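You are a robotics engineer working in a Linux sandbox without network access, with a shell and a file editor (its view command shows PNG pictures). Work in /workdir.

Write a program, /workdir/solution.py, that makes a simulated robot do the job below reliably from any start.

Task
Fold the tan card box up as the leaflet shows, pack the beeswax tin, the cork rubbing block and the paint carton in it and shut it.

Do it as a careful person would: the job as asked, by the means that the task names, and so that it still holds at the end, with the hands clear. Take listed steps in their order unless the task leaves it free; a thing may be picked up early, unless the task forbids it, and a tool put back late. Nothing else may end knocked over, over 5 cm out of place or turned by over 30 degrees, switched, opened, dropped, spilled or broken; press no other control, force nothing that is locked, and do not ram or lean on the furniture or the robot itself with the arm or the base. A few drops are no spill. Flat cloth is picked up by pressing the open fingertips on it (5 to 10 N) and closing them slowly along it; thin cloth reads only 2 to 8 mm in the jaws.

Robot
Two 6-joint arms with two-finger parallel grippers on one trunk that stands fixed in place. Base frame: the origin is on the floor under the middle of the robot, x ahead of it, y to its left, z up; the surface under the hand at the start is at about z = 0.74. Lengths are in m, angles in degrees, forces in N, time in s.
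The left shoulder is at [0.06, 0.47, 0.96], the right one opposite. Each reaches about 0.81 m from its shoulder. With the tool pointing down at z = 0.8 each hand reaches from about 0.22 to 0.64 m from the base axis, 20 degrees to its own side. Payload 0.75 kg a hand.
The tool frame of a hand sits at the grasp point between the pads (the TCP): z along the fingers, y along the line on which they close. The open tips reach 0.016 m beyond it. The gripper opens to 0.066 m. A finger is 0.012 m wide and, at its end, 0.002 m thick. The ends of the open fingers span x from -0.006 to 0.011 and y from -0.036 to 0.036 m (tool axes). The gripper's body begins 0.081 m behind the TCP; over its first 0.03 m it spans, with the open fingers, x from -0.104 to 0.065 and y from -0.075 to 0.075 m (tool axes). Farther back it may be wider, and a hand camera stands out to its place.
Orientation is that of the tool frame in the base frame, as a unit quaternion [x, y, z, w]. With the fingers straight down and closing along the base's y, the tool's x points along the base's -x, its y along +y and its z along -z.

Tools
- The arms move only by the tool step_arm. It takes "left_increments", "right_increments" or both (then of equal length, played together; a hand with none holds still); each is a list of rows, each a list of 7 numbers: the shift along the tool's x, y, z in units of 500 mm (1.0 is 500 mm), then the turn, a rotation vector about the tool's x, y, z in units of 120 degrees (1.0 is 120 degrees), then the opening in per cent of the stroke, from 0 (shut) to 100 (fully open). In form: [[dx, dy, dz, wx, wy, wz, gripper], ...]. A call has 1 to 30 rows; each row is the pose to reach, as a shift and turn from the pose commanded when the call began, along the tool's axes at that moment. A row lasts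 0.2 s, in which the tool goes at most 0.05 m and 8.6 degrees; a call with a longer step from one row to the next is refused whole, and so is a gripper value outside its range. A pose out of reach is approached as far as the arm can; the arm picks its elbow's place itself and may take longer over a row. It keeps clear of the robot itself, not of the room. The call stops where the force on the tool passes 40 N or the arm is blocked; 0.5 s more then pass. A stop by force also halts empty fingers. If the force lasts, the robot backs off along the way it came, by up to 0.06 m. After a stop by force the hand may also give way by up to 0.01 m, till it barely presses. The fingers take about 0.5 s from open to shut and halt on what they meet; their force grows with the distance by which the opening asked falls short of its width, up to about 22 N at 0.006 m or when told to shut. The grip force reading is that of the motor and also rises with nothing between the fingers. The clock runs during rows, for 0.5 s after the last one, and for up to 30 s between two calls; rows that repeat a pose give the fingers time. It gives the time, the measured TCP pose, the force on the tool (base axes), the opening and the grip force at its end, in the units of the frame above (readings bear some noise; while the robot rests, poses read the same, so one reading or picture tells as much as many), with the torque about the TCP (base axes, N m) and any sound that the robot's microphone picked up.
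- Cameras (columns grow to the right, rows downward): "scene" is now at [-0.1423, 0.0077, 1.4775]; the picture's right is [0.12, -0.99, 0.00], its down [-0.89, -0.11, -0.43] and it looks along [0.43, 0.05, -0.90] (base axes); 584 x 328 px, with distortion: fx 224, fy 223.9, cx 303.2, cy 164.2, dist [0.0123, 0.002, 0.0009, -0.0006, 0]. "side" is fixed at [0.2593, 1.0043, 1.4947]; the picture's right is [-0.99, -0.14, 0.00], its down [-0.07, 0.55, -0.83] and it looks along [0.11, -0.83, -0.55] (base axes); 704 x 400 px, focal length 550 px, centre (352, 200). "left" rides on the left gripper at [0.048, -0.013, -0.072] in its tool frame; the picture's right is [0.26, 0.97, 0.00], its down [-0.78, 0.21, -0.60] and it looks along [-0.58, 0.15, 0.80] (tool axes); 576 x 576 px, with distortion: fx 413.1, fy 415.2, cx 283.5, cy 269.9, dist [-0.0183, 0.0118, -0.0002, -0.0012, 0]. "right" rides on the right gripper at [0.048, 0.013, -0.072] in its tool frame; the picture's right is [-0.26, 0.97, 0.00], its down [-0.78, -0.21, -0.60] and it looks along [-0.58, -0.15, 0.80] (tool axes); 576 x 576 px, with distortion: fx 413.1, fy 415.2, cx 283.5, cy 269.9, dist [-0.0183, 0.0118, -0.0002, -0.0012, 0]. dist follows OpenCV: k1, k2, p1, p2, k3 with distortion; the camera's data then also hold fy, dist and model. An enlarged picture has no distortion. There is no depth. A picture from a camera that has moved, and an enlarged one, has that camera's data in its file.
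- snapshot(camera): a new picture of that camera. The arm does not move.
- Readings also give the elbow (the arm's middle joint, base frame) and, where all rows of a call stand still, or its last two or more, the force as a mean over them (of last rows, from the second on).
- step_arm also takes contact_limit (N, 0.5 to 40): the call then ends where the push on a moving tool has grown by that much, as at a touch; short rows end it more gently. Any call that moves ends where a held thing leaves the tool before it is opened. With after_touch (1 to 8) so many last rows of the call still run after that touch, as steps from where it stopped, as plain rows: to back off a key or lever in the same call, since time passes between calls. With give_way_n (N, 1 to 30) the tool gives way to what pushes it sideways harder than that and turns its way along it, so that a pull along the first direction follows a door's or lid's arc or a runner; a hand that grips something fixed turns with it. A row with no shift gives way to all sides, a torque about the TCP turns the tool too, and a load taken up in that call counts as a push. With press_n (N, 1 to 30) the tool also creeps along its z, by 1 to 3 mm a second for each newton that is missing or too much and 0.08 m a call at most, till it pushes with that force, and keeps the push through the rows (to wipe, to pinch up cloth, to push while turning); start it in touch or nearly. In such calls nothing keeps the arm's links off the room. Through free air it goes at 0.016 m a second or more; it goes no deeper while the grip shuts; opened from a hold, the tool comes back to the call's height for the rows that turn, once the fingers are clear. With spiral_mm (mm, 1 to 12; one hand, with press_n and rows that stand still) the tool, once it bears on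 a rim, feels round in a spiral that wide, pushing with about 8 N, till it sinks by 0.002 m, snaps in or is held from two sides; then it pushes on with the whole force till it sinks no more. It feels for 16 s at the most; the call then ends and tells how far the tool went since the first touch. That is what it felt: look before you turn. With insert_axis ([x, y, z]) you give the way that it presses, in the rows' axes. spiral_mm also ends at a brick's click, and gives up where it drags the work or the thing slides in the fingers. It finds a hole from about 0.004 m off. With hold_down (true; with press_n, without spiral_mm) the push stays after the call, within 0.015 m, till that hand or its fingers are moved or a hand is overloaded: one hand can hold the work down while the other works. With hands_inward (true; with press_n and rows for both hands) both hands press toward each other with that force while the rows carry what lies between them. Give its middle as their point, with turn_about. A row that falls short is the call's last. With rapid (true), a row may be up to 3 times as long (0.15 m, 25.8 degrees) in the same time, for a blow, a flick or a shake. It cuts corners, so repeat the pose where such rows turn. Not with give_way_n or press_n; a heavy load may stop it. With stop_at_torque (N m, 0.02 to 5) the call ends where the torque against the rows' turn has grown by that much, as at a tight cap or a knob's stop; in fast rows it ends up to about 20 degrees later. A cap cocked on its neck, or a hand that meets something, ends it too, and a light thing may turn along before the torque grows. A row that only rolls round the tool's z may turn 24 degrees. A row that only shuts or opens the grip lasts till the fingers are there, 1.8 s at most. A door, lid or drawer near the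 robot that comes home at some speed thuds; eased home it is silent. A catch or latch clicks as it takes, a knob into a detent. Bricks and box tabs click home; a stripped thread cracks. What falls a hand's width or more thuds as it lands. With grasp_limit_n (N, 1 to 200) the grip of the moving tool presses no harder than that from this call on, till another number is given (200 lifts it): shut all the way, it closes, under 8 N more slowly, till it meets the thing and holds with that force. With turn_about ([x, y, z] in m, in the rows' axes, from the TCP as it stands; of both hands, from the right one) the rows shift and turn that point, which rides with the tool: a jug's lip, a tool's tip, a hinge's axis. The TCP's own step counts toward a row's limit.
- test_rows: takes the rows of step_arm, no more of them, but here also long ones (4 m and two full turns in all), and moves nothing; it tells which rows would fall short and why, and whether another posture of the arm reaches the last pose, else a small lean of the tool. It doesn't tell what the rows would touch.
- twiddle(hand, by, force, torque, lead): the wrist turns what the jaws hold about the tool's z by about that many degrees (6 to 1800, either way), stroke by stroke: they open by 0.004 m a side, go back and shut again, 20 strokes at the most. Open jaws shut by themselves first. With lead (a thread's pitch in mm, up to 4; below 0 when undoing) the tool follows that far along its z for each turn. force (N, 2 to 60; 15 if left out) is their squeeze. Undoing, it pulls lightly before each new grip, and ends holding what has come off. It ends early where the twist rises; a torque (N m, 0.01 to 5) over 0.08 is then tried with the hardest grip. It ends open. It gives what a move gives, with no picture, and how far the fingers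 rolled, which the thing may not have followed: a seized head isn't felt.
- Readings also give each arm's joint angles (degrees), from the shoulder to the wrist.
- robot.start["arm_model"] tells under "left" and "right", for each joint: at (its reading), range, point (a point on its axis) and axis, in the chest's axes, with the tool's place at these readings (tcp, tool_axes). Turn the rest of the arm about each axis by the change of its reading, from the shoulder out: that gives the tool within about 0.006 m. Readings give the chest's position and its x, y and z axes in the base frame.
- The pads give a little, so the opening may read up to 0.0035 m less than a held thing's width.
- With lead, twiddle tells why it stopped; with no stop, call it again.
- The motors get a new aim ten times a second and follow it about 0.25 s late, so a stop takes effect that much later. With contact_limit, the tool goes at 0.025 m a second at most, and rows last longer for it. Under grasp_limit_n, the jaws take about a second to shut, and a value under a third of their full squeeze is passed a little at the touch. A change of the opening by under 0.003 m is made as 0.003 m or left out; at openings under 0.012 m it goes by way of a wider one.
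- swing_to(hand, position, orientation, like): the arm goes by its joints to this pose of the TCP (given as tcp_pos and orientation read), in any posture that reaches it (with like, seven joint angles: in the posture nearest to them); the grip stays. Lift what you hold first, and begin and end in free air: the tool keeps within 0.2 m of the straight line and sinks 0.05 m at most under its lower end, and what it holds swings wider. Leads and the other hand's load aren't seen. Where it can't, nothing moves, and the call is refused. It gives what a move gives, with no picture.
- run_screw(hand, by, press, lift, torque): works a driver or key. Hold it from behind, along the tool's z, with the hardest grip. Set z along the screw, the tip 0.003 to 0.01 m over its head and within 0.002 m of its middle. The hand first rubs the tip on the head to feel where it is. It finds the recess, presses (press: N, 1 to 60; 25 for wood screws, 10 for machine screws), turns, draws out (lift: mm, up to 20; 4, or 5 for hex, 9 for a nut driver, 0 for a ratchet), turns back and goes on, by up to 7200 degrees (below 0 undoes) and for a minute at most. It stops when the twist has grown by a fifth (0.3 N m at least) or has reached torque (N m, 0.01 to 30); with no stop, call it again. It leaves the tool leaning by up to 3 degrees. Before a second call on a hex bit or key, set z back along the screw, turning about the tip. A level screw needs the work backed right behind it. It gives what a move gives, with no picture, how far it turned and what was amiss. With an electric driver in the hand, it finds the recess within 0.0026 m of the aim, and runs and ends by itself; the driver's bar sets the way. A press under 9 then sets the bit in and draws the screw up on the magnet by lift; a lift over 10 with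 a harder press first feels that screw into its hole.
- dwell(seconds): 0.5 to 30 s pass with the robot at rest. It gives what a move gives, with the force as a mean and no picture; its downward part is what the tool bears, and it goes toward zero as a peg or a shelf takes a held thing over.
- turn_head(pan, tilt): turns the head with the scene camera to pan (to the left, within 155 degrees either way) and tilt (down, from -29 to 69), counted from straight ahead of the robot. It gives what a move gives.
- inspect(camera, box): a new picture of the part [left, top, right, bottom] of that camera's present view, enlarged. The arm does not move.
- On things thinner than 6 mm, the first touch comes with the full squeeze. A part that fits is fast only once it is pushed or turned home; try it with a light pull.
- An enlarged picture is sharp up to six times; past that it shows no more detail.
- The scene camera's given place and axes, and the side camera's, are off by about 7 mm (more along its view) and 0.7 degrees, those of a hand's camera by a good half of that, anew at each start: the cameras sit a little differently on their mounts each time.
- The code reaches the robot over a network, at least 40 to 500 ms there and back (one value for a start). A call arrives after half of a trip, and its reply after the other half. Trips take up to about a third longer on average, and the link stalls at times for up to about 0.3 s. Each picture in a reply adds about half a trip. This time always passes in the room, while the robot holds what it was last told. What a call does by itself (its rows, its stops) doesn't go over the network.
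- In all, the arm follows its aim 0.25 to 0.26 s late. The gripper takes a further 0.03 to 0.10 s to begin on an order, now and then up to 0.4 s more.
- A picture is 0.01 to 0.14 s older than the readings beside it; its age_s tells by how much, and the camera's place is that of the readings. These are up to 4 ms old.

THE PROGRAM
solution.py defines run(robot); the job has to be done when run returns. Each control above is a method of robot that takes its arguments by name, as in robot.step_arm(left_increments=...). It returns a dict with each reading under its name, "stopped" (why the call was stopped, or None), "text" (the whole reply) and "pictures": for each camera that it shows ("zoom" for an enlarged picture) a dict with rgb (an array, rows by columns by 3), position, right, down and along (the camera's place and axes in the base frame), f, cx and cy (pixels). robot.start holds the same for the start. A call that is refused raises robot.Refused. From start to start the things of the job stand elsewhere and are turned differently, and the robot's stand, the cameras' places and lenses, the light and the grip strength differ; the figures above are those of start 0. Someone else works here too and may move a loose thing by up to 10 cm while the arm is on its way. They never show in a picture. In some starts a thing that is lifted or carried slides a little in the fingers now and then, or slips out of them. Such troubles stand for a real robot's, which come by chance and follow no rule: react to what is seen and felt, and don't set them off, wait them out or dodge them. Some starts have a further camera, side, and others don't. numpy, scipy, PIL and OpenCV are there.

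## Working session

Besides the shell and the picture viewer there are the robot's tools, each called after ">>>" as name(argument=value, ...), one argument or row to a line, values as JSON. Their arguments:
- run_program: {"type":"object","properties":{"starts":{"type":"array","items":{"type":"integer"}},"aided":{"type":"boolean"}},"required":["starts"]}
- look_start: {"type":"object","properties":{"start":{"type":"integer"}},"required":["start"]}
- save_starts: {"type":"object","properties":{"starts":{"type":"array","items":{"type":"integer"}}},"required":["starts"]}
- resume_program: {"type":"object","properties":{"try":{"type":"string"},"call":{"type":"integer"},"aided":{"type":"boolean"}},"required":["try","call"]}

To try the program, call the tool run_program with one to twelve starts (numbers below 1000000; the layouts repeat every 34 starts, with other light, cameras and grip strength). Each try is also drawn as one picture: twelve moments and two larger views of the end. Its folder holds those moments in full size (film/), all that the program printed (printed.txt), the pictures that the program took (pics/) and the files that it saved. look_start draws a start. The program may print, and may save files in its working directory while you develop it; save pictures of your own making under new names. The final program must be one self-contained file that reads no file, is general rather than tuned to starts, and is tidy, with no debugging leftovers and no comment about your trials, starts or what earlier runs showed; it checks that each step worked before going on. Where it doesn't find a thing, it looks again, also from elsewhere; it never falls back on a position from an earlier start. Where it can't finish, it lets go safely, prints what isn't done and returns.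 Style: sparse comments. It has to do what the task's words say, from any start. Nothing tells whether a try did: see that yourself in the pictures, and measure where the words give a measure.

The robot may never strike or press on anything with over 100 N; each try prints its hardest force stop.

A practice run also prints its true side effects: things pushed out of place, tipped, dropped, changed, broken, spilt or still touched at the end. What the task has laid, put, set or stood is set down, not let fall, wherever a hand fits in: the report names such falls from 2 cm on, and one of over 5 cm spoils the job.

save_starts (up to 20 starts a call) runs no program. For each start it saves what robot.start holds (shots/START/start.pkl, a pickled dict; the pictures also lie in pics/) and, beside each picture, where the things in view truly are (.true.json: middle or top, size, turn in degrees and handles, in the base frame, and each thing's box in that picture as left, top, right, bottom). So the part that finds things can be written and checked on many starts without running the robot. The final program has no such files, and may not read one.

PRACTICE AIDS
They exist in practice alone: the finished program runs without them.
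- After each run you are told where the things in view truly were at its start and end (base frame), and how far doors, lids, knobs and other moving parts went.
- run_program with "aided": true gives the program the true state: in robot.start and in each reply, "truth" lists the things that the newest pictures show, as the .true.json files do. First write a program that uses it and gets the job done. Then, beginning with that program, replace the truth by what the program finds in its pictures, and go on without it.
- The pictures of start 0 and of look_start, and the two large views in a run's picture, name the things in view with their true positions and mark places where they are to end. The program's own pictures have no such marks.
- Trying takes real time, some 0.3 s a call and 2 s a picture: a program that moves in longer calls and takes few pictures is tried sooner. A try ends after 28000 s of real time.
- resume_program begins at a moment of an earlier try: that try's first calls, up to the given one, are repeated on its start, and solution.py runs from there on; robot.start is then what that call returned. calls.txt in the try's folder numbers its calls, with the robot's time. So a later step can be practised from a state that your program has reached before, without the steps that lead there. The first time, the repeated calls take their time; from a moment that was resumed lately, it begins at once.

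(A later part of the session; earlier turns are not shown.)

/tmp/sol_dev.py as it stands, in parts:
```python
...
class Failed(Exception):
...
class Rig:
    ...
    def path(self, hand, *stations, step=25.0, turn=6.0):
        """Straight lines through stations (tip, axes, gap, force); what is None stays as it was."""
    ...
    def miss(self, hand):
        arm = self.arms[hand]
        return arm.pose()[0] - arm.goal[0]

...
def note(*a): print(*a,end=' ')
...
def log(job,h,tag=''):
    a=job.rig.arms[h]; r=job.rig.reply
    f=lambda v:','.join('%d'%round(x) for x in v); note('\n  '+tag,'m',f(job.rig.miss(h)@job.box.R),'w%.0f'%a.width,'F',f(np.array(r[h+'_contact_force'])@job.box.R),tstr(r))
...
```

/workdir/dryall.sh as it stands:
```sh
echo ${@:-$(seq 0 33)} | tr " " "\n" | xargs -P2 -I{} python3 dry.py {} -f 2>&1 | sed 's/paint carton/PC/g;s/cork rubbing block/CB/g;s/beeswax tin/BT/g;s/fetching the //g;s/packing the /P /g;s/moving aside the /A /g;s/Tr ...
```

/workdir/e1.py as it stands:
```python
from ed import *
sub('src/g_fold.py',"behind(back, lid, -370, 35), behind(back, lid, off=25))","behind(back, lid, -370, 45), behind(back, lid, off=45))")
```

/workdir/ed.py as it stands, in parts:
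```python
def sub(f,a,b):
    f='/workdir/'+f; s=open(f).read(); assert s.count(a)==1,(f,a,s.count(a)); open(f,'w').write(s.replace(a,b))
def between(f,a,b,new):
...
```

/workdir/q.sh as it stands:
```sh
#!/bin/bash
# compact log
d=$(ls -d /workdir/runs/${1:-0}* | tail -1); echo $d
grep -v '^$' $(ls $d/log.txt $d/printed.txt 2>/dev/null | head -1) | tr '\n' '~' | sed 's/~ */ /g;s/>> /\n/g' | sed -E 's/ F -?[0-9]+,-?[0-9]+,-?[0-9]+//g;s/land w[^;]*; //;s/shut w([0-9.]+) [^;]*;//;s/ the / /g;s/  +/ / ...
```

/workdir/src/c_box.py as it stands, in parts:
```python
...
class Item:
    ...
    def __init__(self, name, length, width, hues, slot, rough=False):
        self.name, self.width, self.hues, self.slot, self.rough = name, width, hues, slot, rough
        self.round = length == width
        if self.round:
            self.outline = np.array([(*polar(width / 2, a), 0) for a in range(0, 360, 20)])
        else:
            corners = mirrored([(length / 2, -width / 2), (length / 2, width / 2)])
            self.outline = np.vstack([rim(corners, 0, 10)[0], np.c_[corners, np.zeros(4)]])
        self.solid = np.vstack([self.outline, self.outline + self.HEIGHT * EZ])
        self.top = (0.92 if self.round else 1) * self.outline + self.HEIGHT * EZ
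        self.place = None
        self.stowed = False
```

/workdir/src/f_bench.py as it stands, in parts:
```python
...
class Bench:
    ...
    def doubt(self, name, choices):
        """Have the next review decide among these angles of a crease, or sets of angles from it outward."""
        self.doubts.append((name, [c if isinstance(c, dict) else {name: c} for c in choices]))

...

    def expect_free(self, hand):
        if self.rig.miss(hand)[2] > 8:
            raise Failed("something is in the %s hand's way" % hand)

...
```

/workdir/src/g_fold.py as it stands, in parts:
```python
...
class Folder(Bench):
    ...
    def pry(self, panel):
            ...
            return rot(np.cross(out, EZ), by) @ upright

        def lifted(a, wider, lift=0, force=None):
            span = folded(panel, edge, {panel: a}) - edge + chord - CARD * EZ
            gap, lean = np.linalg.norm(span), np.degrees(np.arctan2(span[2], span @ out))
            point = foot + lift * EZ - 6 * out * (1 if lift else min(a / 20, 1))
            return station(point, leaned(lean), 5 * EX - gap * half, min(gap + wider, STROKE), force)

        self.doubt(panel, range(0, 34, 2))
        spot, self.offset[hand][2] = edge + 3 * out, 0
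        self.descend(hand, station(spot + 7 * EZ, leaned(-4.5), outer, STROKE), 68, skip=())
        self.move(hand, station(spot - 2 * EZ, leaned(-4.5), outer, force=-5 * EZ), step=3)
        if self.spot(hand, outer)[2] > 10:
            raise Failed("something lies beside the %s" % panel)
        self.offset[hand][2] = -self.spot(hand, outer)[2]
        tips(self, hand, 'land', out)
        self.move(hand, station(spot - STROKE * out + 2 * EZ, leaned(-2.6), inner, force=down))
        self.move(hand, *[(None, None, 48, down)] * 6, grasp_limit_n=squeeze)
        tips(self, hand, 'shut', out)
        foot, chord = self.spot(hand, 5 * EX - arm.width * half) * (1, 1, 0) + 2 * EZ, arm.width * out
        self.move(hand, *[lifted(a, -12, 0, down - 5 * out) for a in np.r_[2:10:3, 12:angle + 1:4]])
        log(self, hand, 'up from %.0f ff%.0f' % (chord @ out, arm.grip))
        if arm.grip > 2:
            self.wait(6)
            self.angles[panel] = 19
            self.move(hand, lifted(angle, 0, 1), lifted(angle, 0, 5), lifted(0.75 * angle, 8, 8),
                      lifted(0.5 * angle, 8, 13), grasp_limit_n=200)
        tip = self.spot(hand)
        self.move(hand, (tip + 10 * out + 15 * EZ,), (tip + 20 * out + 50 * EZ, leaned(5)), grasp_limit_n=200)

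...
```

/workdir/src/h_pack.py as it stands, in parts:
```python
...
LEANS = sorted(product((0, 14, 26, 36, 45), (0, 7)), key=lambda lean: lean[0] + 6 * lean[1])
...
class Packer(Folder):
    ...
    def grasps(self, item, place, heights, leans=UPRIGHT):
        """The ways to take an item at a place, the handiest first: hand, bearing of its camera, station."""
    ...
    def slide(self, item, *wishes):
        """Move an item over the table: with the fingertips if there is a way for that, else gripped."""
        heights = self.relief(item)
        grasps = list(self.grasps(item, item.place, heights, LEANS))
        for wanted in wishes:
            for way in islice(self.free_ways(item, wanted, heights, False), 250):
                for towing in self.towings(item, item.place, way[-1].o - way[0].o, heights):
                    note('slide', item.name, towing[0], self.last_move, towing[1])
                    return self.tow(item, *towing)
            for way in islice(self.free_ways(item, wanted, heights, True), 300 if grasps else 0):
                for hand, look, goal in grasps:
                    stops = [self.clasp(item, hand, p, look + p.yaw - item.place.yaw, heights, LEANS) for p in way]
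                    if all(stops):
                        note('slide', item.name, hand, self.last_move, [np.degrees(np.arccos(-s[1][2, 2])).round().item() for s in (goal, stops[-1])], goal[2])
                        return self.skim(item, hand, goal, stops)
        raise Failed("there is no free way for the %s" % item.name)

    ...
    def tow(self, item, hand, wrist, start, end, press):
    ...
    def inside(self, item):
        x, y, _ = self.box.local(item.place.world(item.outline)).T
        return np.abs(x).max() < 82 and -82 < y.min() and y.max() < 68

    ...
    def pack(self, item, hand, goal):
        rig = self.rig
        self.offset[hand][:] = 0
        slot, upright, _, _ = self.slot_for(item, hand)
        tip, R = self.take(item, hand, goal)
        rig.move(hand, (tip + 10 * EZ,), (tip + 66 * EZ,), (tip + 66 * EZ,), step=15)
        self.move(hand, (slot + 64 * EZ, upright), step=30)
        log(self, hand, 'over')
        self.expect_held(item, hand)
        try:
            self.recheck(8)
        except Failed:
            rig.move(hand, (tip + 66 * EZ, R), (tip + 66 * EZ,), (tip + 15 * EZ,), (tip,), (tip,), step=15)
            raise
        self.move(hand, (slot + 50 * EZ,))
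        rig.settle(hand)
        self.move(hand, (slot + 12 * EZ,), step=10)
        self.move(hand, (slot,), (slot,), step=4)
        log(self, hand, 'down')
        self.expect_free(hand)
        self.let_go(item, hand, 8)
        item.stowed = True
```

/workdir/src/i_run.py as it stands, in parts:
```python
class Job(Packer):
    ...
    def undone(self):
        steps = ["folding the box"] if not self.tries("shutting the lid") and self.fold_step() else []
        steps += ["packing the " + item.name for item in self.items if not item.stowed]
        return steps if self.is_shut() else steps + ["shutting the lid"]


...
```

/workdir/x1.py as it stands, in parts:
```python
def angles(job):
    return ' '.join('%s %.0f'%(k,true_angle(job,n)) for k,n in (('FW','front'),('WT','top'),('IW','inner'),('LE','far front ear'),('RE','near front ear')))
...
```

```bash
cd /workdir && cat > /tmp/e.py <<'E'
import sys; sys.path.insert(0,'/workdir')
from ed import sub
sub('src/c_box.py','''        self.stowed = False
''','''        self.stowed = False
        self.tows = []
''')
sub('src/h_pack.py','''        grasps = list(self.grasps(item, item.place, heights, LEANS))
''','''        grasps = list(self.grasps(item, item.place, heights, LEANS))
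        futile = [how for start, how in item.tows if np.linalg.norm(start - item.place.o) < 5]
''')
sub('src/h_pack.py','''                    note('slide', item.name, towing[0], self.last_move, towing[1])
                    return self.tow(item, *towing)
''','''                    if towing[:2] not in futile:
                        note('slide', item.name, towing[0], self.last_move, towing[1])
                        item.tows.append((item.place.o, towing[:2]))
                        return self.tow(item, *towing)
''')
sub('src/h_pack.py','''        raise Failed("there is no free way''','''        item.tows = []
        raise Failed("there is no free way''')
sub('src/h_pack.py','''        log(self, hand, 'down')
        self.expect_free(hand)
''','''        log(self, hand, 'down')
        self.expect_free(hand, 13)
''')
sub('src/f_bench.py','''    def expect_free(self, hand):
        if self.rig.miss(hand)[2] > 8:''','''    def expect_free(self, hand, within=8):
        if self.rig.miss(hand)[2] > within:''')
sub('src/g_fold.py','''        self.doubt(panel, range(0, 34, 2))
''','''        self.doubt(panel, [0, *range(14, 34, 2)])
''')
sub('src/g_fold.py','''            self.angles[panel] = 19
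''','''            self.angles[panel] = 19
            self.doubt(panel, range(0, 34, 2))
''')
sub('src/i_run.py','''        steps += ["packing the " + item.name for item in self.items if not item.stowed]
''','''        steps += ["packing the " + item.name for item in self.items
                  if not (self.inside(item) if item.place else item.stowed)]
''')
E
python3 /tmp/e.py; grep -h "slide.* 505 " runs/10[0-7]*/log.txt runs/09*/log.txt 2>/dev/null | cut -c1-100 | sort | uniq -c | head -20; python3 build.py exp.py && bash dryall.sh 24 22
```

```text
      1 >> fetching the beeswax tin slide beeswax tin left (-88, 48, 0) 505 bees (602,98,-102.0) 0.95 e[11. 
      1 >> fetching the beeswax tin slide beeswax tin right (-48, -32, 0) 505 bees (572,-132,-102.0) 1.00 e[
      1 >> fetching the beeswax tin slide beeswax tin right (-48, -48, 0) 505 bees (581,-136,-102.0) 0.94 e[
      1 >> fetching the beeswax tin slide beeswax tin right (-72, -56, 0) 505 bees (578,-84,-102.0) 1.00 e[ 
      1 >> fetching the beeswax tin slide beeswax tin right (-72, -64, 0) 505 bees (583,-77,-102.0) 0.94 e[5
      1 >> fetching the cork rubbing block slide cork rubbing block right (-88, -88, 0) 505 cork (565,-118,3
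      1 >> fetching the paint carton slide paint carton left (-48, 32, 0) 505 pain (591,175,-34.0) 0.94 e[-1
      1 >> fetching the paint carton slide paint carton left (-72, 40, 0) 505 pain (595,130,-82.0) 0.97 e[-6
      1 >> fetching the paint carton slide paint carton left (-88, 56, 0) 505 pain (601,101,-74.0) 0.97 e[-3
      1 >> moving aside the beeswax tin slide beeswax tin left (16, 0, 0) 505 bees (575,98,-102.0) 0.99 e[ 7
      1 >> moving aside the beeswax tin slide beeswax tin right (16, 8, 0) 505 bees (554,-91,-102.0) 0.96 e[
      1 >> moving aside the beeswax tin slide beeswax tin right (32, 0, 0) 505 bees (540,-73,-102.0) 0.99 e[
      1 >> moving aside the beeswax tin slide beeswax tin right (32, 0, 0) 505 bees (543,-134,-102.0) 0.99 e
      1 >> moving aside the beeswax tin slide beeswax tin right (8, -8, 0) 505 bees (557,-118,-102.0) 0.99 e
      1 >> moving aside the cork rubbing block slide cork rubbing block left (32, -120, 0) 505 cork (556,130
      1 >> moving aside the paint carton slide paint carton left (0, -16, 0) 505 pain (586,91,48.0) 0.94 e[-
      1 >> moving aside the paint carton slide paint carton left (0, -16, 0) 505 pain (586,92,48.0) 0.94 e[-
      1 >> moving aside the paint carton slide paint carton left (0, -16, 0) 505 pain (587,91,48.0) 0.95 e[0
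      1 >> moving aside the paint carton slide paint carton left (0, -16, 0) 505 pain (587,91,50.0) 0.95 e[0
      1 >> moving aside the paint carton slide paint carton left (16, 0, 0) 505 pain (573,124,-82.0) 0.96 e[
24 E | oving the box to fold it': 2,'seating the front wall': 2}
22 E | oving the box to fold it': 2,'seating the front wall': 2}
```

>>> run_program(
  starts=[1043,1047,1049,1050,1052,1053,1054],
  aided=true,
)

```text
start 1043: the program ran to its end; ended at 1122 s after 549 calls; force stops 0; side effects: none; picture: runs/108_start1043/film.png
truly, at the start (base frame, m): tan card box middle [0.345, 0.07, 0.741], turned -179.0 degrees; beeswax tin middle [0.532, -0.18, 0.75], turned 95.0 degrees; tan card box inside top [0.345, 0.068, 0.743], turned -179.0 degrees; cork rubbing block middle [0.548, -0.041, 0.75], turned 154.0 degrees; paint carton middle [0.565, 0.154, 0.75], turned -74.0 degrees; tan card box wall top middle [0.343, 0.209, 0.741], turned to -0.0 degrees (shut 90.0, open 0.0); tan card box front wall middle [0.344, 0.181, 0.741], turned to -0.0 degrees (shut 90.0, open 0.0); tan card box inner wall middle [0.343, 0.236, 0.741], turned to -0.0 degrees (shut 90.0, open 0.0); tan card box left front ear middle [0.46, 0.183, 0.741], turned to -0.0 degrees (shut 90.0, open 0.0); tan card box right front ear middle [0.228, 0.181, 0.741], turned to -0.0 degrees (shut 90.0, open 0.0); tan card box right lid wing middle [0.241, -0.152, 0.741], turned to 0.0 degrees (shut 90.0, open 0.0); tan card box lid middle [0.347, -0.148, 0.741], turned to 0.0 degrees (shut 90.0, open 0.0); tan card box left side middle [0.461, 0.071, 0.741], turned to 0.0 degrees (shut 90.0, open 0.0); tan card box right back ear middle [0.23, -0.042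, 0.741], turned to 0.0 degrees (shut 90.0, open 0.0); tan card box back wall middle [0.346, -0.042, 0.741], turned to -0.0 degrees (shut 90.0, open 0.0); tan card box right side middle [0.229, 0.068, 0.741], turned to 0.0 degrees (shut 90.0, open 0.0)
truly, at the end (base frame, m): tan card box middle [0.331, 0.016, 0.741], turned -179.0 degrees; beeswax tin middle [0.288, 0.015, 0.753], turned 60.0 degrees; tan card box inside top [0.331, 0.014, 0.743], turned -179.0 degrees; cork rubbing block middle [0.367, -0.017, 0.753], turned -178.0 degrees; paint carton middle [0.367, 0.042, 0.753], turned 1.0 degrees; tapered walnut key middle [0.532, 0.403, 0.757], turned -90.0 degrees; tapered walnut key middle [0.532, 0.445, 0.757], turned -90.0 degrees; tapered walnut key middle [0.532, 0.361, 0.757], turned -90.0 degrees; pin rest middle [0.532, 0.445, 0.747], turned -90.0 degrees; walnut treadle bar middle [0.532, 0.487, 0.756], turned -90.0 degrees; brass pivot pin middle [0.529, 0.529, 0.756], turned -90.0 degrees; tan card box wall top middle [0.33, 0.1, 0.791], turned to 83.3 degrees (shut 90.0, open 0.0); tan card box front wall middle [0.33, 0.103, 0.766], turned to 89.5 degrees (shut 90.0, open 0.0); tan card box inner wall middle [0.33, 0.096, 0.767], turned to 95.8 degrees (shut 90.0, open 0.0); tan card box lid flap middle [0.33, 0.091, 0.774], turned to 88.0 degrees (shut 90.0, open 0.0); tan card box right front ear middle [0.267, 0.099, 0.766], turned to 89.6 degrees (shut 90.0, open 0.0)
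truly, parts that move: tan card box wall top turns from 90 (shut) to 0 (open) degrees: -0 at the start, -0 to 97.7 on the way, 83.3 at the end; tan card box front wall turns from 90 (shut) to 0 (open) degrees: -0 at the start, -0.2 to 90.6 on the way, 89.5 at the end; tan card box inner wall turns from 90 (shut) to 0 (open) degrees: -0 at the start, -0 to 110.3 on the way, 95.8 at the end; tan card box left front ear turns from 90 (shut) to 0 (open) degrees: -0 at the start, -32.5 to 145.3 on the way, 89.6 at the end; tan card box right front ear turns from 90 (shut) to 0 (open) degrees: -0 at the start, -46.1 to 144.6 on the way, 89.6 at the end; tan card box right lid wing turns from 90 (shut) to 0 (open) degrees: 0 at the start, 0 to 148.7 on the way, 88.5 at the end; tan card box lid turns from 90 (shut) to 0 (open) degrees: 0 at the start, -1.9 to 91.8 on the way, 91.5 at the end; tan card box left side turns from 90 (shut) to 0 (open) degrees: 0 at the start, 0 to 147.8 on the way, 89.5 at the end
DONE
{'moving the box to fold it': 2} box=331,16,1 RFE=90 FW=90 WT=83 IW=96 FL=88

start 1047: the program ran to its end; ended at 1055 s after 537 calls; force stops 0; side effects: none; picture: runs/108_start1047/film.png
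truly, at the start (base frame, m): tan card box middle [0.338, -0.062, 0.741], turned 174.0 degrees; beeswax tin middle [0.558, -0.153, 0.75], turned 82.0 degrees; tan card box inside top [0.338, -0.064, 0.743], turned 174.0 degrees; cork rubbing block middle [0.538, 0.134, 0.75], turned 6.0 degrees; paint carton middle [0.43, 0.197, 0.75], turned -50.0 degrees; tan card box left back ear middle [0.442, -0.185, 0.741], turned to 0.0 degrees (shut 90.0, open 0.0); tan card box back wall middle [0.326, -0.173, 0.741], turned to -0.0 degrees (shut 90.0, open 0.0); tan card box left lid wing middle [0.42, -0.293, 0.741], turned to 0.0 degrees (shut 90.0, open 0.0); tan card box left side middle [0.453, -0.074, 0.741], turned to 0.0 degrees (shut 90.0, open 0.0); tan card box lid middle [0.315, -0.278, 0.741], turned to 0.0 degrees (shut 90.0, open 0.0); tan card box inner wall middle [0.355, 0.103, 0.741], turned to -0.0 degrees (shut 90.0, open 0.0); tan card box wall top middle [0.352, 0.076, 0.741], turned to -0.0 degrees (shut 90.0, open 0.0); tan card box front wall middle [0.349, 0.048, 0.741], turned to -0.0 degrees (shut 90.0, open 0.0); tan card box right back ear middle [0.211, -0.16, 0.741], turned to 0.0 degrees (shut 90.0, open 0.0); tan card box right front ear middle [0.234, 0.061, 0.741], turned to -0.0 degrees (shut 90.0, open 0.0); tan card box right lid wing middle [0.21, -0.271, 0.741], turned to 0.0 degrees (shut 90.0, open 0.0)
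truly, at the end (base frame, m): tan card box middle [0.325, 0.015, 0.741], turned -180.0 degrees; beeswax tin middle [0.279, 0.015, 0.753], turned 42.0 degrees; tan card box inside top [0.325, 0.013, 0.743], turned -180.0 degrees; cork rubbing block middle [0.362, -0.018, 0.753], turned 1.0 degrees; paint carton middle [0.36, 0.042, 0.753], turned 1.0 degrees; tapered walnut key middle [0.532, 0.411, 0.757], turned -90.0 degrees; tapered walnut key middle [0.532, 0.453, 0.757], turned -90.0 degrees; tapered walnut key middle [0.532, 0.495, 0.757], turned -90.0 degrees; pin rest middle [0.532, 0.495, 0.747], turned -90.0 degrees; walnut treadle bar middle [0.532, 0.537, 0.756], turned -90.0 degrees; brass pivot pin middle [0.529, 0.579, 0.756], turned -90.0 degrees; tan card box wall top middle [0.325, 0.099, 0.791], turned to 82.8 degrees (shut 90.0, open 0.0); tan card box front wall middle [0.325, 0.102, 0.766], turned to 89.5 degrees (shut 90.0, open 0.0); tan card box lid flap middle [0.325, 0.09, 0.775], turned to 88.2 degrees (shut 90.0, open 0.0); tan card box inner wall middle [0.325, 0.095, 0.767], turned to 96.3 degrees (shut 90.0, open 0.0); tan card box right front ear middle [0.262, 0.098, 0.766], turned to 89.6 degrees (shut 90.0, open 0.0)
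truly, parts that move: tan card box left back ear turns from 90 (shut) to 0 (open) degrees: 0 at the start, -27.9 to 151.4 on the way, 90.3 at the end; tan card box back wall turns from 90 (shut) to 0 (open) degrees: -0 at the start, -0.2 to 90.5 on the way, 90.5 at the end; tan card box left lid wing turns from 90 (shut) to 0 (open) degrees: 0 at the start, 0 to 154.8 on the way, 91.9 at the end; tan card box left side turns from 90 (shut) to 0 (open) degrees: 0 at the start, 0 to 146.7 on the way, 89.5 at the end; tan card box lid turns from 90 (shut) to 0 (open) degrees: 0 at the start, -2.2 to 91.8 on the way, 91.2 at the end; tan card box inner wall turns from 90 (shut) to 0 (open) degrees: -0 at the start, -0 to 111.6 on the way, 96.3 at the end; tan card box wall top turns from 90 (shut) to 0 (open) degrees: -0 at the start, -0 to 97.8 on the way, 82.8 at the end; tan card box front wall turns from 90 (shut) to 0 (open) degrees: -0 at the start, -0.2 to 90.7 on the way, 89.5 at the end
Trouble in moving aside the beeswax tin: the beeswax tin has moved
DONE
{'moving aside the beeswax tin': 2, 'moving the box to fold it': 2} box=325,15,0 RFE=90 FW=90 WT=83 IW=96 FL=88

start 1049: the program ran to its end; ended at 858 s after 428 calls; force stops 1, the hardest at 40 N; side effects: none; picture: runs/108_start1049/film.png
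truly, at the start (base frame, m): tan card box middle [0.339, -0.152, 0.741], turned -157.0 degrees; beeswax tin middle [0.589, -0.223, 0.75], turned 36.0 degrees; tan card box inside top [0.339, -0.153, 0.743], turned -157.0 degrees; cork rubbing block middle [0.564, -0.119, 0.75], turned -104.0 degrees; paint carton middle [0.438, 0.11, 0.75], turned 106.0 degrees; tan card box left front ear middle [0.403, -0.003, 0.741], turned to -0.0 degrees (shut 90.0, open 0.0); tan card box inner wall middle [0.275, 0.002, 0.741], turned to -0.0 degrees (shut 90.0, open 0.0); tan card box wall top middle [0.285, -0.023, 0.741], turned to -0.0 degrees (shut 90.0, open 0.0); tan card box front wall middle [0.296, -0.049, 0.741], turned to -0.0 degrees (shut 90.0, open 0.0); tan card box back wall middle [0.382, -0.254, 0.741], turned to -0.0 degrees (shut 90.0, open 0.0); tan card box right back ear middle [0.274, -0.299, 0.741], turned to 0.0 degrees (shut 90.0, open 0.0); tan card box right side middle [0.232, -0.196, 0.741], turned to 0.0 degrees (shut 90.0, open 0.0); tan card box left back ear middle [0.488, -0.209, 0.741], turned to 0.0 degrees (shut 90.0, open 0.0); tan card box lid middle [0.422, -0.352, 0.741], turned to 0.0 degrees (shut 90.0, open 0.0); tan card box left side middle [0.446, -0.107, 0.741], turned to 0.0 degrees (shut 90.0, open 0.0); tan card box right lid wing middle [0.326, -0.396, 0.741], turned to 0.0 degrees (shut 90.0, open 0.0)
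truly, at the end (base frame, m): tan card box middle [0.379, 0.055, 0.741], turned -179.0 degrees; beeswax tin middle [0.589, -0.223, 0.75], turned 36.0 degrees; tan card box inside top [0.379, 0.053, 0.743], turned -179.0 degrees; cork rubbing block middle [0.57, -0.108, 0.75], turned -105.0 degrees; paint carton middle [0.582, 0.182, 0.75], turned 120.0 degrees; tan card box lid flap middle [0.382, -0.264, 0.742], turned to 0.2 degrees (shut 90.0, open 0.0); tapered walnut key middle [0.532, 0.403, 0.757], turned -90.0 degrees; tan card box wall top middle [0.378, 0.172, 0.784], turned to 29.7 degrees (shut 90.0, open 0.0); tapered walnut key middle [0.532, 0.361, 0.757], turned -90.0 degrees; tapered walnut key middle [0.532, 0.445, 0.757], turned -90.0 degrees; tan card box inner wall middle [0.378, 0.149, 0.794], turned to 81.3 degrees (shut 90.0, open 0.0); pin rest middle [0.532, 0.445, 0.747], turned -90.0 degrees; walnut treadle bar middle [0.532, 0.487, 0.756], turned -90.0 degrees; brass pivot pin middle [0.529, 0.529, 0.756], turned -90.0 degrees; tan card box front wall middle [0.378, 0.157, 0.761], turned to 52.2 degrees (shut 90.0, open 0.0); tan card box right front ear middle [0.315, 0.139, 0.767], turned to 87.5 degrees (shut 90.0, open 0.0)
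truly, parts that move: tan card box left front ear turns from 90 (shut) to 0 (open) degrees: -0 at the start, -27.5 to 144.3 on the way, 85.7 at the end; tan card box inner wall turns from 90 (shut) to 0 (open) degrees: -0 at the start, -0.2 to 136.6 on the way, 81.3 at the end; tan card box wall top turns from 90 (shut) to 0 (open) degrees: -0 at the start, -0 to 59.1 on the way, 29.7 at the end; tan card box front wall turns from 90 (shut) to 0 (open) degrees: -0 at the start, -0.2 to 90.7 on the way, 52.2 at the end; tan card box back wall turns from 90 (shut) to 0 (open) degrees: -0 at the start, -0.3 to 3.3 on the way, 0 at the end; tan card box right back ear turns from 90 (shut) to 0 (open) degrees: 0 at the start, -35.8 to 0.1 on the way, -16.5 at the end; tan card box right side turns from 90 (shut) to 0 (open) degrees: 0 at the start, 0 to 148.5 on the way, 88.8 at the end; tan card box left back ear turns from 90 (shut) to 0 (open) degrees: 0 at the start, -27.5 to 0.1 on the way, -11.8 at the end
Trouble in folding the front wall: stopped in row 5 (right hand): the force on the tool passed its limit at 40 N (the reading
FAILED folding the front wall doesn't succeed ['experiment:1886', 'work:1727', 'carry_on:1738'] 
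{'moving the box to fold it': 5, 'lifting the near side': 2, 'lifting the inner wall': 2, 'folding the front wall': 7} box=379,55,1 RFE=88 FW=52 WT=30 IW=81

start 1050: the program ran to its end; ended at 1313 s after 587 calls; force stops 1, the hardest at 42 N; side effects: none; picture: runs/108_start1050/film.png
truly, at the start (base frame, m): tan card box middle [0.323, -0.046, 0.741], turned -153.0 degrees; beeswax tin middle [0.526, -0.013, 0.75], turned -61.0 degrees; tan card box inside top [0.324, -0.047, 0.743], turned -153.0 degrees; cork rubbing block middle [0.514, 0.097, 0.75], turned -7.0 degrees; paint carton middle [0.452, 0.258, 0.75], turned 42.0 degrees; tan card box back wall middle [0.374, -0.145, 0.741], turned to -0.0 degrees (shut 90.0, open 0.0); tan card box right back ear middle [0.271, -0.197, 0.741], turned to 0.0 degrees (shut 90.0, open 0.0); tan card box right side middle [0.22, -0.099, 0.741], turned to 0.0 degrees (shut 90.0, open 0.0); tan card box left front ear middle [0.375, 0.107, 0.741], turned to -0.0 degrees (shut 90.0, open 0.0); tan card box left back ear middle [0.477, -0.091, 0.741], turned to 0.0 degrees (shut 90.0, open 0.0); tan card box lid middle [0.423, -0.239, 0.741], turned to 0.0 degrees (shut 90.0, open 0.0); tan card box left side middle [0.427, 0.008, 0.741], turned to 0.0 degrees (shut 90.0, open 0.0); tan card box right lid wing middle [0.33, -0.29, 0.741], turned to 0.0 degrees (shut 90.0, open 0.0); tan card box front wall middle [0.272, 0.053, 0.741], turned to -0.0 degrees (shut 90.0, open 0.0); tan card box left lid wing middle [0.519, -0.193, 0.741], turned to 0.0 degrees (shut 90.0, open 0.0); tan card box wall top middle [0.26, 0.078, 0.741], turned to -0.0 degrees (shut 90.0, open 0.0)
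truly, at the end (base frame, m): tan card box middle [0.33, 0.012, 0.741], turned -180.0 degrees; beeswax tin middle [0.288, 0.012, 0.753], turned -77.0 degrees; tan card box inside top [0.33, 0.01, 0.743], turned -180.0 degrees; cork rubbing block middle [0.365, -0.02, 0.753], turned 0.0 degrees; paint carton middle [0.364, 0.045, 0.753], turned 1.0 degrees; tapered walnut key middle [0.532, 0.411, 0.757], turned -90.0 degrees; tapered walnut key middle [0.532, 0.453, 0.757], turned -90.0 degrees; tapered walnut key middle [0.532, 0.495, 0.757], turned -90.0 degrees; pin rest middle [0.532, 0.495, 0.747], turned -90.0 degrees; walnut treadle bar middle [0.532, 0.537, 0.756], turned -90.0 degrees; tan card box wall top middle [0.329, 0.095, 0.791], turned to 83.0 degrees (shut 90.0, open 0.0); tan card box front wall middle [0.329, 0.099, 0.766], turned to 89.5 degrees (shut 90.0, open 0.0); tan card box inner wall middle [0.329, 0.091, 0.767], turned to 96.1 degrees (shut 90.0, open 0.0); tan card box left front ear middle [0.391, 0.096, 0.766], turned to 89.6 degrees (shut 90.0, open 0.0); tan card box lid flap middle [0.329, 0.088, 0.764], turned to 87.9 degrees (shut 90.0, open 0.0); tan card box back wall middle [0.33, -0.075, 0.766], turned to 90.0 degrees (shut 90.0, open 0.0)
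truly, parts that move: tan card box back wall turns from 90 (shut) to 0 (open) degrees: -0 at the start, -0.4 to 90.5 on the way, 90 at the end; tan card box right back ear turns from 90 (shut) to 0 (open) degrees: 0 at the start, -30.4 to 146 on the way, 89.5 at the end; tan card box right side turns from 90 (shut) to 0 (open) degrees: 0 at the start, 0 to 147.3 on the way, 89.5 at the end; tan card box left front ear turns from 90 (shut) to 0 (open) degrees: -0 at the start, -40.3 to 145.6 on the way, 89.6 at the end; tan card box left back ear turns from 90 (shut) to 0 (open) degrees: 0 at the start, -40.3 to 147.3 on the way, 89.5 at the end; tan card box lid turns from 90 (shut) to 0 (open) degrees: 0 at the start, -2 to 92.4 on the way, 92.4 at the end; tan card box left side turns from 90 (shut) to 0 (open) degrees: 0 at the start, 0 to 149.7 on the way, 89.5 at the end; tan card box right lid wing turns from 90 (shut) to 0 (open) degrees: 0 at the start, 0 to 150.8 on the way, 89.8 at the end
Trouble in lifting the near side: stopped in row 1 (left hand): the force on the tool passed its limit at 42 N (the readings
DONE
{'moving aside the cork rubbing block': 2, 'moving aside the beeswax tin': 2, 'moving the box to fold it': 4} box=330,12,0 LFE=90 FW=90 WT=83 IW=96 FL=88

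start 1052: the program ran to its end; ended at 1168 s after 606 calls; force stops 0; side effects: none; picture: runs/108_start1052/film.png
truly, at the start (base frame, m): tan card box middle [0.325, -0.054, 0.741], turned 156.0 degrees; beeswax tin middle [0.534, -0.142, 0.75], turned -3.0 degrees; tan card box inside top [0.324, -0.055, 0.743], turned 156.0 degrees; cork rubbing block middle [0.589, 0.04, 0.75], turned 92.0 degrees; paint carton middle [0.597, 0.177, 0.75], turned 13.0 degrees; tan card box left back ear middle [0.386, -0.202, 0.741], turned to 0.0 degrees (shut 90.0, open 0.0); tan card box inner wall middle [0.392, 0.099, 0.741], turned to -0.0 degrees (shut 90.0, open 0.0); tan card box left lid wing middle [0.332, -0.298, 0.741], turned to 0.0 degrees (shut 90.0, open 0.0); tan card box back wall middle [0.28, -0.155, 0.741], turned to -0.0 degrees (shut 90.0, open 0.0); tan card box wall top middle [0.381, 0.074, 0.741], turned to -0.0 degrees (shut 90.0, open 0.0); tan card box left side middle [0.431, -0.101, 0.741], turned to 0.0 degrees (shut 90.0, open 0.0); tan card box front wall middle [0.37, 0.048, 0.741], turned to -0.0 degrees (shut 90.0, open 0.0); tan card box lid middle [0.237, -0.252, 0.741], turned to -0.0 degrees (shut 90.0, open 0.0); tan card box right front ear middle [0.264, 0.096, 0.741], turned to -0.0 degrees (shut 90.0, open 0.0); tan card box left front ear middle [0.476, 0.002, 0.741], turned to -0.0 degrees (shut 90.0, open 0.0); tan card box right back ear middle [0.174, -0.108, 0.741], turned to 0.0 degrees (shut 90.0, open 0.0)
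truly, at the end (base frame, m): tan card box middle [0.338, 0.014, 0.741], turned 177.0 degrees; beeswax tin middle [0.295, 0.012, 0.753], turned -45.0 degrees; tan card box inside top [0.338, 0.012, 0.743], turned 177.0 degrees; cork rubbing block middle [0.369, -0.022, 0.753], turned 174.0 degrees; paint carton middle [0.373, 0.041, 0.753], turned -2.0 degrees; tapered walnut key middle [0.532, 0.411, 0.757], turned -90.0 degrees; tapered walnut key middle [0.532, 0.453, 0.757], turned -90.0 degrees; tapered walnut key middle [0.532, 0.495, 0.757], turned -90.0 degrees; pin rest middle [0.532, 0.495, 0.747], turned -90.0 degrees; walnut treadle bar middle [0.532, 0.537, 0.756], turned -90.0 degrees; tan card box wall top middle [0.343, 0.097, 0.791], turned to 84.2 degrees (shut 90.0, open 0.0); tan card box front wall middle [0.343, 0.1, 0.766], turned to 89.4 degrees (shut 90.0, open 0.0); tan card box right front ear middle [0.28, 0.1, 0.766], turned to 89.6 degrees (shut 90.0, open 0.0); tan card box inner wall middle [0.342, 0.093, 0.767], turned to 94.9 degrees (shut 90.0, open 0.0); tan card box lid flap middle [0.342, 0.089, 0.764], turned to 85.9 degrees (shut 90.0, open 0.0); tan card box left front ear middle [0.405, 0.093, 0.766], turned to 89.6 degrees (shut 90.0, open 0.0)
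truly, parts that move: tan card box left back ear turns from 90 (shut) to 0 (open) degrees: 0 at the start, -27.9 to 149.9 on the way, 90 at the end; tan card box inner wall turns from 90 (shut) to 0 (open) degrees: -0 at the start, -0 to 111.1 on the way, 94.9 at the end; tan card box left lid wing turns from 90 (shut) to 0 (open) degrees: 0 at the start, 0 to 162.6 on the way, 96.9 at the end; tan card box back wall turns from 90 (shut) to 0 (open) degrees: -0 at the start, -0.2 to 90.5 on the way, 90.5 at the end; tan card box wall top turns from 90 (shut) to 0 (open) degrees: -0 at the start, -0 to 97.5 on the way, 84.2 at the end; tan card box left side turns from 90 (shut) to 0 (open) degrees: 0 at the start, 0 to 146.7 on the way, 89.5 at the end; tan card box front wall turns from 90 (shut) to 0 (open) degrees: -0 at the start, -0.2 to 90.6 on the way, 89.4 at the end; tan card box lid turns from 90 (shut) to 0 (open) degrees: -0 at the start, -2.4 to 94 on the way, 94 at the end
Trouble in shutting the lid: the lid sticks
DONE
{'moving the box to fold it': 5, 'shutting the lid': 2} box=338,14,-3 LFE=90 RFE=90 FW=89 WT=84 IW=95 FL=86

start 1053: the program ran to its end; ended at 1220 s after 593 calls; force stops 1, the hardest at 40 N; side effects: none; picture: runs/108_start1053/film.png
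truly, at the start (base frame, m): tan card box middle [0.365, -0.023, 0.741], turned -169.0 degrees; beeswax tin middle [0.573, -0.066, 0.75], turned -72.0 degrees; tan card box inside top [0.365, -0.025, 0.743], turned -169.0 degrees; cork rubbing block middle [0.646, 0.108, 0.75], turned -64.0 degrees; paint carton middle [0.554, 0.177, 0.75], turned 59.0 degrees; tan card box inner wall middle [0.332, 0.14, 0.741], turned to -0.0 degrees (shut 90.0, open 0.0); tan card box wall top middle [0.337, 0.113, 0.741], turned to -0.0 degrees (shut 90.0, open 0.0); tan card box back wall middle [0.386, -0.132, 0.741], turned to -0.0 degrees (shut 90.0, open 0.0); tan card box left front ear middle [0.456, 0.11, 0.741], turned to -0.0 degrees (shut 90.0, open 0.0); tan card box front wall middle [0.343, 0.086, 0.741], turned to -0.0 degrees (shut 90.0, open 0.0); tan card box lid middle [0.407, -0.236, 0.741], turned to 0.0 degrees (shut 90.0, open 0.0); tan card box right back ear middle [0.272, -0.155, 0.741], turned to 0.0 degrees (shut 90.0, open 0.0); tan card box right lid wing middle [0.304, -0.26, 0.741], turned to 0.0 degrees (shut 90.0, open 0.0); tan card box left back ear middle [0.5, -0.109, 0.741], turned to 0.0 degrees (shut 90.0, open 0.0); tan card box left lid wing middle [0.512, -0.219, 0.741], turned to 0.0 degrees (shut 90.0, open 0.0); tan card box right front ear middle [0.229, 0.064, 0.741], turned to -0.0 degrees (shut 90.0, open 0.0)
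truly, at the end (base frame, m): tan card box middle [0.333, 0.015, 0.741], turned 179.0 degrees; beeswax tin middle [0.289, 0.015, 0.753], turned -115.0 degrees; tan card box inside top [0.333, 0.013, 0.743], turned 179.0 degrees; cork rubbing block middle [0.367, -0.023, 0.753], turned -1.0 degrees; paint carton middle [0.366, 0.04, 0.753], turned -1.0 degrees; tapered walnut key middle [0.582, 0.461, 0.757], turned -90.0 degrees; tapered walnut key middle [0.582, 0.503, 0.757], turned -90.0 degrees; tan card box wall top middle [0.334, 0.098, 0.791], turned to 85.9 degrees (shut 90.0, open 0.0); tapered walnut key middle [0.582, 0.545, 0.757], turned -90.0 degrees; tan card box front wall middle [0.335, 0.101, 0.766], turned to 89.4 degrees (shut 90.0, open 0.0); tan card box inner wall middle [0.334, 0.094, 0.767], turned to 93.2 degrees (shut 90.0, open 0.0); tan card box lid flap middle [0.334, 0.09, 0.772], turned to 87.4 degrees (shut 90.0, open 0.0); pin rest middle [0.582, 0.545, 0.747], turned -90.0 degrees; tan card box left front ear middle [0.397, 0.097, 0.766], turned to 89.6 degrees (shut 90.0, open 0.0); tan card box back wall middle [0.331, -0.073, 0.766], turned to 87.4 degrees (shut 90.0, open 0.0); walnut treadle bar middle [0.582, 0.587, 0.756], turned -90.0 degrees
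truly, parts that move: tan card box inner wall turns from 90 (shut) to 0 (open) degrees: -0 at the start, -0 to 110.6 on the way, 93.2 at the end; tan card box wall top turns from 90 (shut) to 0 (open) degrees: -0 at the start, -0 to 97.8 on the way, 85.9 at the end; tan card box back wall turns from 90 (shut) to 0 (open) degrees: -0 at the start, -0.3 to 90.5 on the way, 87.4 at the end; tan card box left front ear turns from 90 (shut) to 0 (open) degrees: -0 at the start, -32.9 to 148.8 on the way, 89.6 at the end; tan card box front wall turns from 90 (shut) to 0 (open) degrees: -0 at the start, -0.2 to 90.6 on the way, 89.4 at the end; tan card box lid turns from 90 (shut) to 0 (open) degrees: 0 at the start, -0.9 to 92.2 on the way, 92.2 at the end; tan card box right back ear turns from 90 (shut) to 0 (open) degrees: 0 at the start, -48.8 to 147.5 on the way, 90 at the end; tan card box right lid wing turns from 90 (shut) to 0 (open) degrees: 0 at the start, 0 to 151.5 on the way, 90.2 at the end
Trouble in folding the front wall: stopped in row 5 (right hand): the force on the tool passed its limit at 40 N (the reading
Trouble in packing the paint carton: stopped in row 6 (left hand): the held thing left the tool; the commanded pose is now the 
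DONE
{'moving the box to fold it': 3, 'folding the front wall': 2, 'packing the paint carton': 2} box=333,15,-1 LFE=90 RFE=90 FW=89 WT=86 IW=93 BW=87 FL=87

start 1054: the program ran to its end; ended at 1049 s after 557 calls; force stops 0; side effects: none; picture: runs/108_start1054/film.png
truly, at the start (base frame, m): tan card box middle [0.313, -0.031, 0.741], turned -178.0 degrees; beeswax tin middle [0.497, 0.124, 0.75], turned 24.0 degrees; tan card box inside top [0.313, -0.032, 0.743], turned -178.0 degrees; cork rubbing block middle [0.568, -0.062, 0.75], turned -152.0 degrees; paint carton middle [0.464, 0.262, 0.75], turned -45.0 degrees; tan card box back wall middle [0.317, -0.142, 0.741], turned to -0.0 degrees (shut 90.0, open 0.0); tan card box left back ear middle [0.433, -0.137, 0.741], turned to 0.0 degrees (shut 90.0, open 0.0); tan card box lid middle [0.321, -0.248, 0.741], turned to 0.0 degrees (shut 90.0, open 0.0); tan card box inner wall middle [0.306, 0.136, 0.741], turned to -0.0 degrees (shut 90.0, open 0.0); tan card box right back ear middle [0.201, -0.146, 0.741], turned to 0.0 degrees (shut 90.0, open 0.0); tan card box wall top middle [0.307, 0.108, 0.741], turned to -0.0 degrees (shut 90.0, open 0.0); tan card box left side middle [0.429, -0.026, 0.741], turned to 0.0 degrees (shut 90.0, open 0.0); tan card box front wall middle [0.308, 0.08, 0.741], turned to -0.0 degrees (shut 90.0, open 0.0); tan card box left lid wing middle [0.427, -0.247, 0.741], turned to 0.0 degrees (shut 90.0, open 0.0); tan card box right side middle [0.197, -0.035, 0.741], turned to 0.0 degrees (shut 90.0, open 0.0); tan card box right lid wing middle [0.215, -0.255, 0.741], turned to 0.0 degrees (shut 90.0, open 0.0)
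truly, at the end (base frame, m): tan card box middle [0.332, 0.013, 0.741], turned -180.0 degrees; beeswax tin middle [0.289, 0.014, 0.753], turned 72.0 degrees; tan card box inside top [0.332, 0.011, 0.743], turned -180.0 degrees; cork rubbing block middle [0.368, -0.021, 0.753], turned -180.0 degrees; paint carton middle [0.367, 0.041, 0.753], turned 1.0 degrees; tapered walnut key middle [0.532, 0.411, 0.757], turned -90.0 degrees; tapered walnut key middle [0.532, 0.453, 0.757], turned -90.0 degrees; tapered walnut key middle [0.532, 0.495, 0.757], turned -90.0 degrees; pin rest middle [0.532, 0.495, 0.747], turned -90.0 degrees; walnut treadle bar middle [0.532, 0.537, 0.756], turned -90.0 degrees; tan card box wall top middle [0.332, 0.096, 0.791], turned to 83.3 degrees (shut 90.0, open 0.0); tan card box front wall middle [0.332, 0.1, 0.766], turned to 89.5 degrees (shut 90.0, open 0.0); tan card box lid flap middle [0.332, 0.088, 0.774], turned to 88.1 degrees (shut 90.0, open 0.0); tan card box inner wall middle [0.332, 0.093, 0.767], turned to 95.9 degrees (shut 90.0, open 0.0); tan card box right front ear middle [0.269, 0.096, 0.766], turned to 89.6 degrees (shut 90.0, open 0.0); tan card box left front ear middle [0.394, 0.097, 0.766], turned to 89.6 degrees (shut 90.0, open 0.0)
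truly, parts that move: tan card box back wall turns from 90 (shut) to 0 (open) degrees: -0 at the start, -0.3 to 90.5 on the way, 90.5 at the end; tan card box left back ear turns from 90 (shut) to 0 (open) degrees: 0 at the start, -31.9 to 150.2 on the way, 90 at the end; tan card box lid turns from 90 (shut) to 0 (open) degrees: 0 at the start, -2 to 91.8 on the way, 91.3 at the end; tan card box inner wall turns from 90 (shut) to 0 (open) degrees: -0 at the start, -0 to 111.1 on the way, 95.9 at the end; tan card box right back ear turns from 90 (shut) to 0 (open) degrees: 0 at the start, -43.8 to 147.4 on the way, 90 at the end; tan card box wall top turns from 90 (shut) to 0 (open) degrees: -0 at the start, -0 to 98 on the way, 83.3 at the end; tan card box left side turns from 90 (shut) to 0 (open) degrees: 0 at the start, 0 to 147.7 on the way, 89.5 at the end; tan card box front wall turns from 90 (shut) to 0 (open) degrees: -0 at the start, -0.2 to 90.6 on the way, 89.5 at the end
DONE
{'moving the box to fold it': 3, 'lifting the near side': 2} box=332,13,0 LFE=90 RFE=90 FW=90 WT=83 IW=96 FL=88
```

```bash
cd /workdir; ./q.sh 108_start1049 420 | sed -n '/lifting inner/,$p'; echo; ./q.sh 108_start1053 420 | grep "inner wall\|front wall"; echo; ./q.sh 108_start1050 900 | grep "^shutting\|Trouble"; ./q.sh 108_start1052 900 | grep "^shutting"
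```

```text
lifting inner wall sight 53 [ 1.3 -2.7 1.6] up from 61 ff6 m 1,-1,1 w58 LS=87 WT=16 IW=24 = (374,37,3.8) inner 12(9) inner 12(9) WT=3 IW=9 #272 
folding front wall Trouble in folding front wall: stopped in row 5 (right hand): force on tool passed its limit at 40 N (the reading (swing left [ 1.4 -3.3 2.5]) (swing right [ 1.2 -0.5 2.8]) = (375,30,3.7) front 4(1) top 3(6) inner 8(11) WT=6 IW=11 #288 
lifting inner wall sight 68 [ 0.7 -1.9 2.6] up from 58 ff6 m 1,0,1 w52 LFE=85 WT=16 IW=46 = (376,26,4.4) inner 18(26) inner 18(26) WT=5 IW=26 #304 
moving box to fold it [reloc err [-0.4 -2.3 -0.6] 0.95] = (380,46,1.2) #319 
folding front wall [reloc err [-0.2 -2.5 0.2] 0.90] inner m 0,0,3 w28 RS=88 LFE=90 RFE=90 RBE=-16 FW=90 WT=21 IW=130 shut g31 m -4,-3,-6 w24 TILT1 LS=88 WT=20 IW=133 BW=1 open m 0,0,0 w44 LFE=89 RFE=89 FW=80 WT=7 IW=78 BW=0 = (377,48,1.5) front 40(51) top 50(7) inner 14(77) FW=51 IW=77 #340 
folding front wall [reloc err [ 0.1 -2.7 -0.5] 0.72] inner m -1,3,3 w40 RS=89 FW=81 IW=90 shut g31 m 0,1,1 w40 LS=87 LFE=88 RFE=88 FW=75 WT=9 IW=98 open m 1,1,0 w59 LFE=87 FW=64 IW=78 = (378,49,1.3) front 40(52) top 50(8) inner 14(77) FW=52 WT=8 IW=77 #360 
folding front wall [reloc err [-0. -3.2 0.2] 0.67] inner m -2,1,-1 w36 LS=90 RS=90 LFE=89 RFE=89 FW=86 WT=6 IW=128 (slipped off) shut g29 m -3,-2,0 w23 TILT3 LFE=90 RFE=90 FW=90 WT=18 IW=137 BW=3 open m 2,-2,8 w43 LS=88 LFE=89 RFE=89 FW=84 WT=8 IW=81 BW=0 (swing left [-2.4 0.3 3.3]) (swing right [2.9 2.1 4.4]) = (378,53,1.1) front 44(52) top 50(6) inner 8(72) FW=52 WT=6 IW=72 #385 
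folding front wall [reloc err [-0.3 -1.9 0.1] 0.81] inner m -1,2,4 w40 RS=89 FW=80 WT=7 IW=92 shut g32 m -1,0,0 w40 LS=87 LFE=88 RFE=88 FW=75 WT=9 IW=105 open m -1,1,0 w60 LFE=87 FW=63 IW=81 = (378,53,0.8) front 44(52) top 50(8) inner 8(81) FW=52 WT=8 #406 
folding front wall [reloc err [ 0.3 -2.4 -0.2] 0.79] (slipped off) inner m 2,-1,8 w39 LS=90 RS=90 LFE=89 RFE=89 FW=85 WT=6 IW=127 shut g21 m 4,0,1 w10 LFE=90 RFE=90 FW=91 WT=54 IW=124 open m 1,-3,4 w30 FW=89 WT=44 IW=116 (swing left [ 0.5 -3.8 1.5]) (swing right [-1.1 1.4 2.5]) [reloc err [-0.2 -1.7 -0.8] 0.98] = (379,53,0.2) front 51(52) top 39(30) inner 75(81) RFE=88 FW=52 WT=30 IW=81 #428 FAILED folding front wall

lifting inner wall sight 55 [-3. -1.1 0.6] up from 58 ff8 m 1,-1,1 w55 LS=88 WT=18 IW=23 = (376,54,1.7) inner 14(8) inner 14(8) WT=5 IW=8 #236 
folding front wall Trouble in folding front wall: stopped in row 5 (right hand): force on tool passed its limit at 40 N (the reading (swing left [ 0.5 -1.7 -3.2]) (swing right [ 0.3 -0.3 2.7]) = (374,47,1.2) front 4(0) top 3(7) inner 3(10) WT=7 IW=10 #254 
folding front wall inner m -1,-1,-1 w26 LS=90 RS=90 LFE=90 RFE=90 FW=90 WT=98 IW=59 (slipped off) shut g33 m 2,-2,5 w9 LS=88 WT=70 IW=111 open m 2,-2,2 w30 LS=89 WT=79 IW=100 (swing left [-0. -1.6 -0.9]) (swing right [-0.9 0.3 3.6]) = (380,59,-1.0) front 89(90) top 86(79) inner 94(100) #295 
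seating front wall [heard click, click] pressed m 0,1,0 w50 WT=82 IW=97 = (379,60,-0.9) IW=96 #304 

lifting near side sight 168 [2.4 0.4 0.4] up from 62 ff10 m 0,-1,0 w58 RS=39 Trouble in lifting near side: stopped in row 1 (left hand): force on tool passed its limit at 42 N (the readings (swing left [ 2.6 0.8 -0.1]) (swing right [0.5 0.7 0.5]) = (398,43,0.4) near side 22(18) near side 22(18) #157 
shutting lid sight 62 [ 2.6 0.7 -0.8] stands m 1,3,-1 w10 lifted m 1,-5,0 w2 FW=89 LID=14 FL=62 let go m -2,1,-3 w30 FW=90 LID=-1 FL=69 under m 1,-4,-1 w0 LID=-2 stood m 1,0,-1 w0 LBE=89 RBE=89 BW=86 LID=1 LW=95 lid64 m 0,-2,-3 w0 BW=90 LID=65 FL=70 lid62 m -1,0,-5 w0 FW=89 LID=64 FL=72 lid61 m -1,-1,-4 w0 FW=90 LID=63 FL=86 lid67 m -1,-2,-2 w0 LID=68 FL=93 lid73 m 0,-3,-3 w0 LID=74 FL=99 lid79 m 0,-3,-4 w0 LID=81 FL=100 down m 0,-1,0 w0 LID=92 FL=89 = (330,13,0.8) back 88(90) lid 91(92) flap 88(88) FL=88 #587 DONE clock 1312 real 2319 cpu 52 
shutting lid sight 66 [ 0.5 -0.7 -1.2] stands m -2,6,-9 w12 FW=90 lifted m 0,-5,-1 w2 FW=89 LID=14 FL=60 let go m -2,0,-2 w30 FW=90 LID=-1 FL=67 under m 5,-4,2 w0 LFE=91 RFE=91 FW=91 LID=-2 FL=70 stood m 1,4,3 w0 RBE=89 FW=90 BW=84 LID=9 lid64 m -1,-2,-3 w0 LFE=90 RFE=90 BW=90 LID=62 FL=72 lid62 m -4,-1,-5 w0 LID=61 (slipped off) lid61 m -2,0,2 w0 LID=58 FL=76 lid67 m 4,1,13 w0 LID=59 FL=77 Trouble in shutting lid: lid sticks (swing left [-2.1 -2.5 -1.1]) (swing right [-1.3 1. -0.7]) = (333,12,-3.5) back 56(90) lid 21(32) flap 74(47) FW=89 LID=32 FL=47 #582 
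shutting lid sight 49 [8.4 1.7 1.1] stands m 0,2,0 w10 RBE=86 FW=90 BW=47 under m 0,-2,3 w0 stood m 1,4,4 w0 LBE=90 RBE=90 BW=90 LID=33 lid64 m 0,0,-3 w0 WT=84 IW=95 LID=64 FL=48 lid62 m -1,-1,-2 w0 FW=89 BW=89 LID=63 FL=59 lid61 m -1,-1,1 w0 BW=90 LID=58 FL=83 lid67 m 0,-1,0 w0 LID=65 FL=94 lid73 m 0,-2,-2 w0 FW=90 LID=73 FL=103 lid79 m 0,-1,-3 w0 FW=89 LID=79 down m -1,-1,-2 w0 LS=90 RS=90 LID=92 FL=89 = (334,15,-3.0) back 88(90) lid 91(94) flap 88(86) FL=86 #606 DONE clock 1168 real 2298 cpu 30 
```

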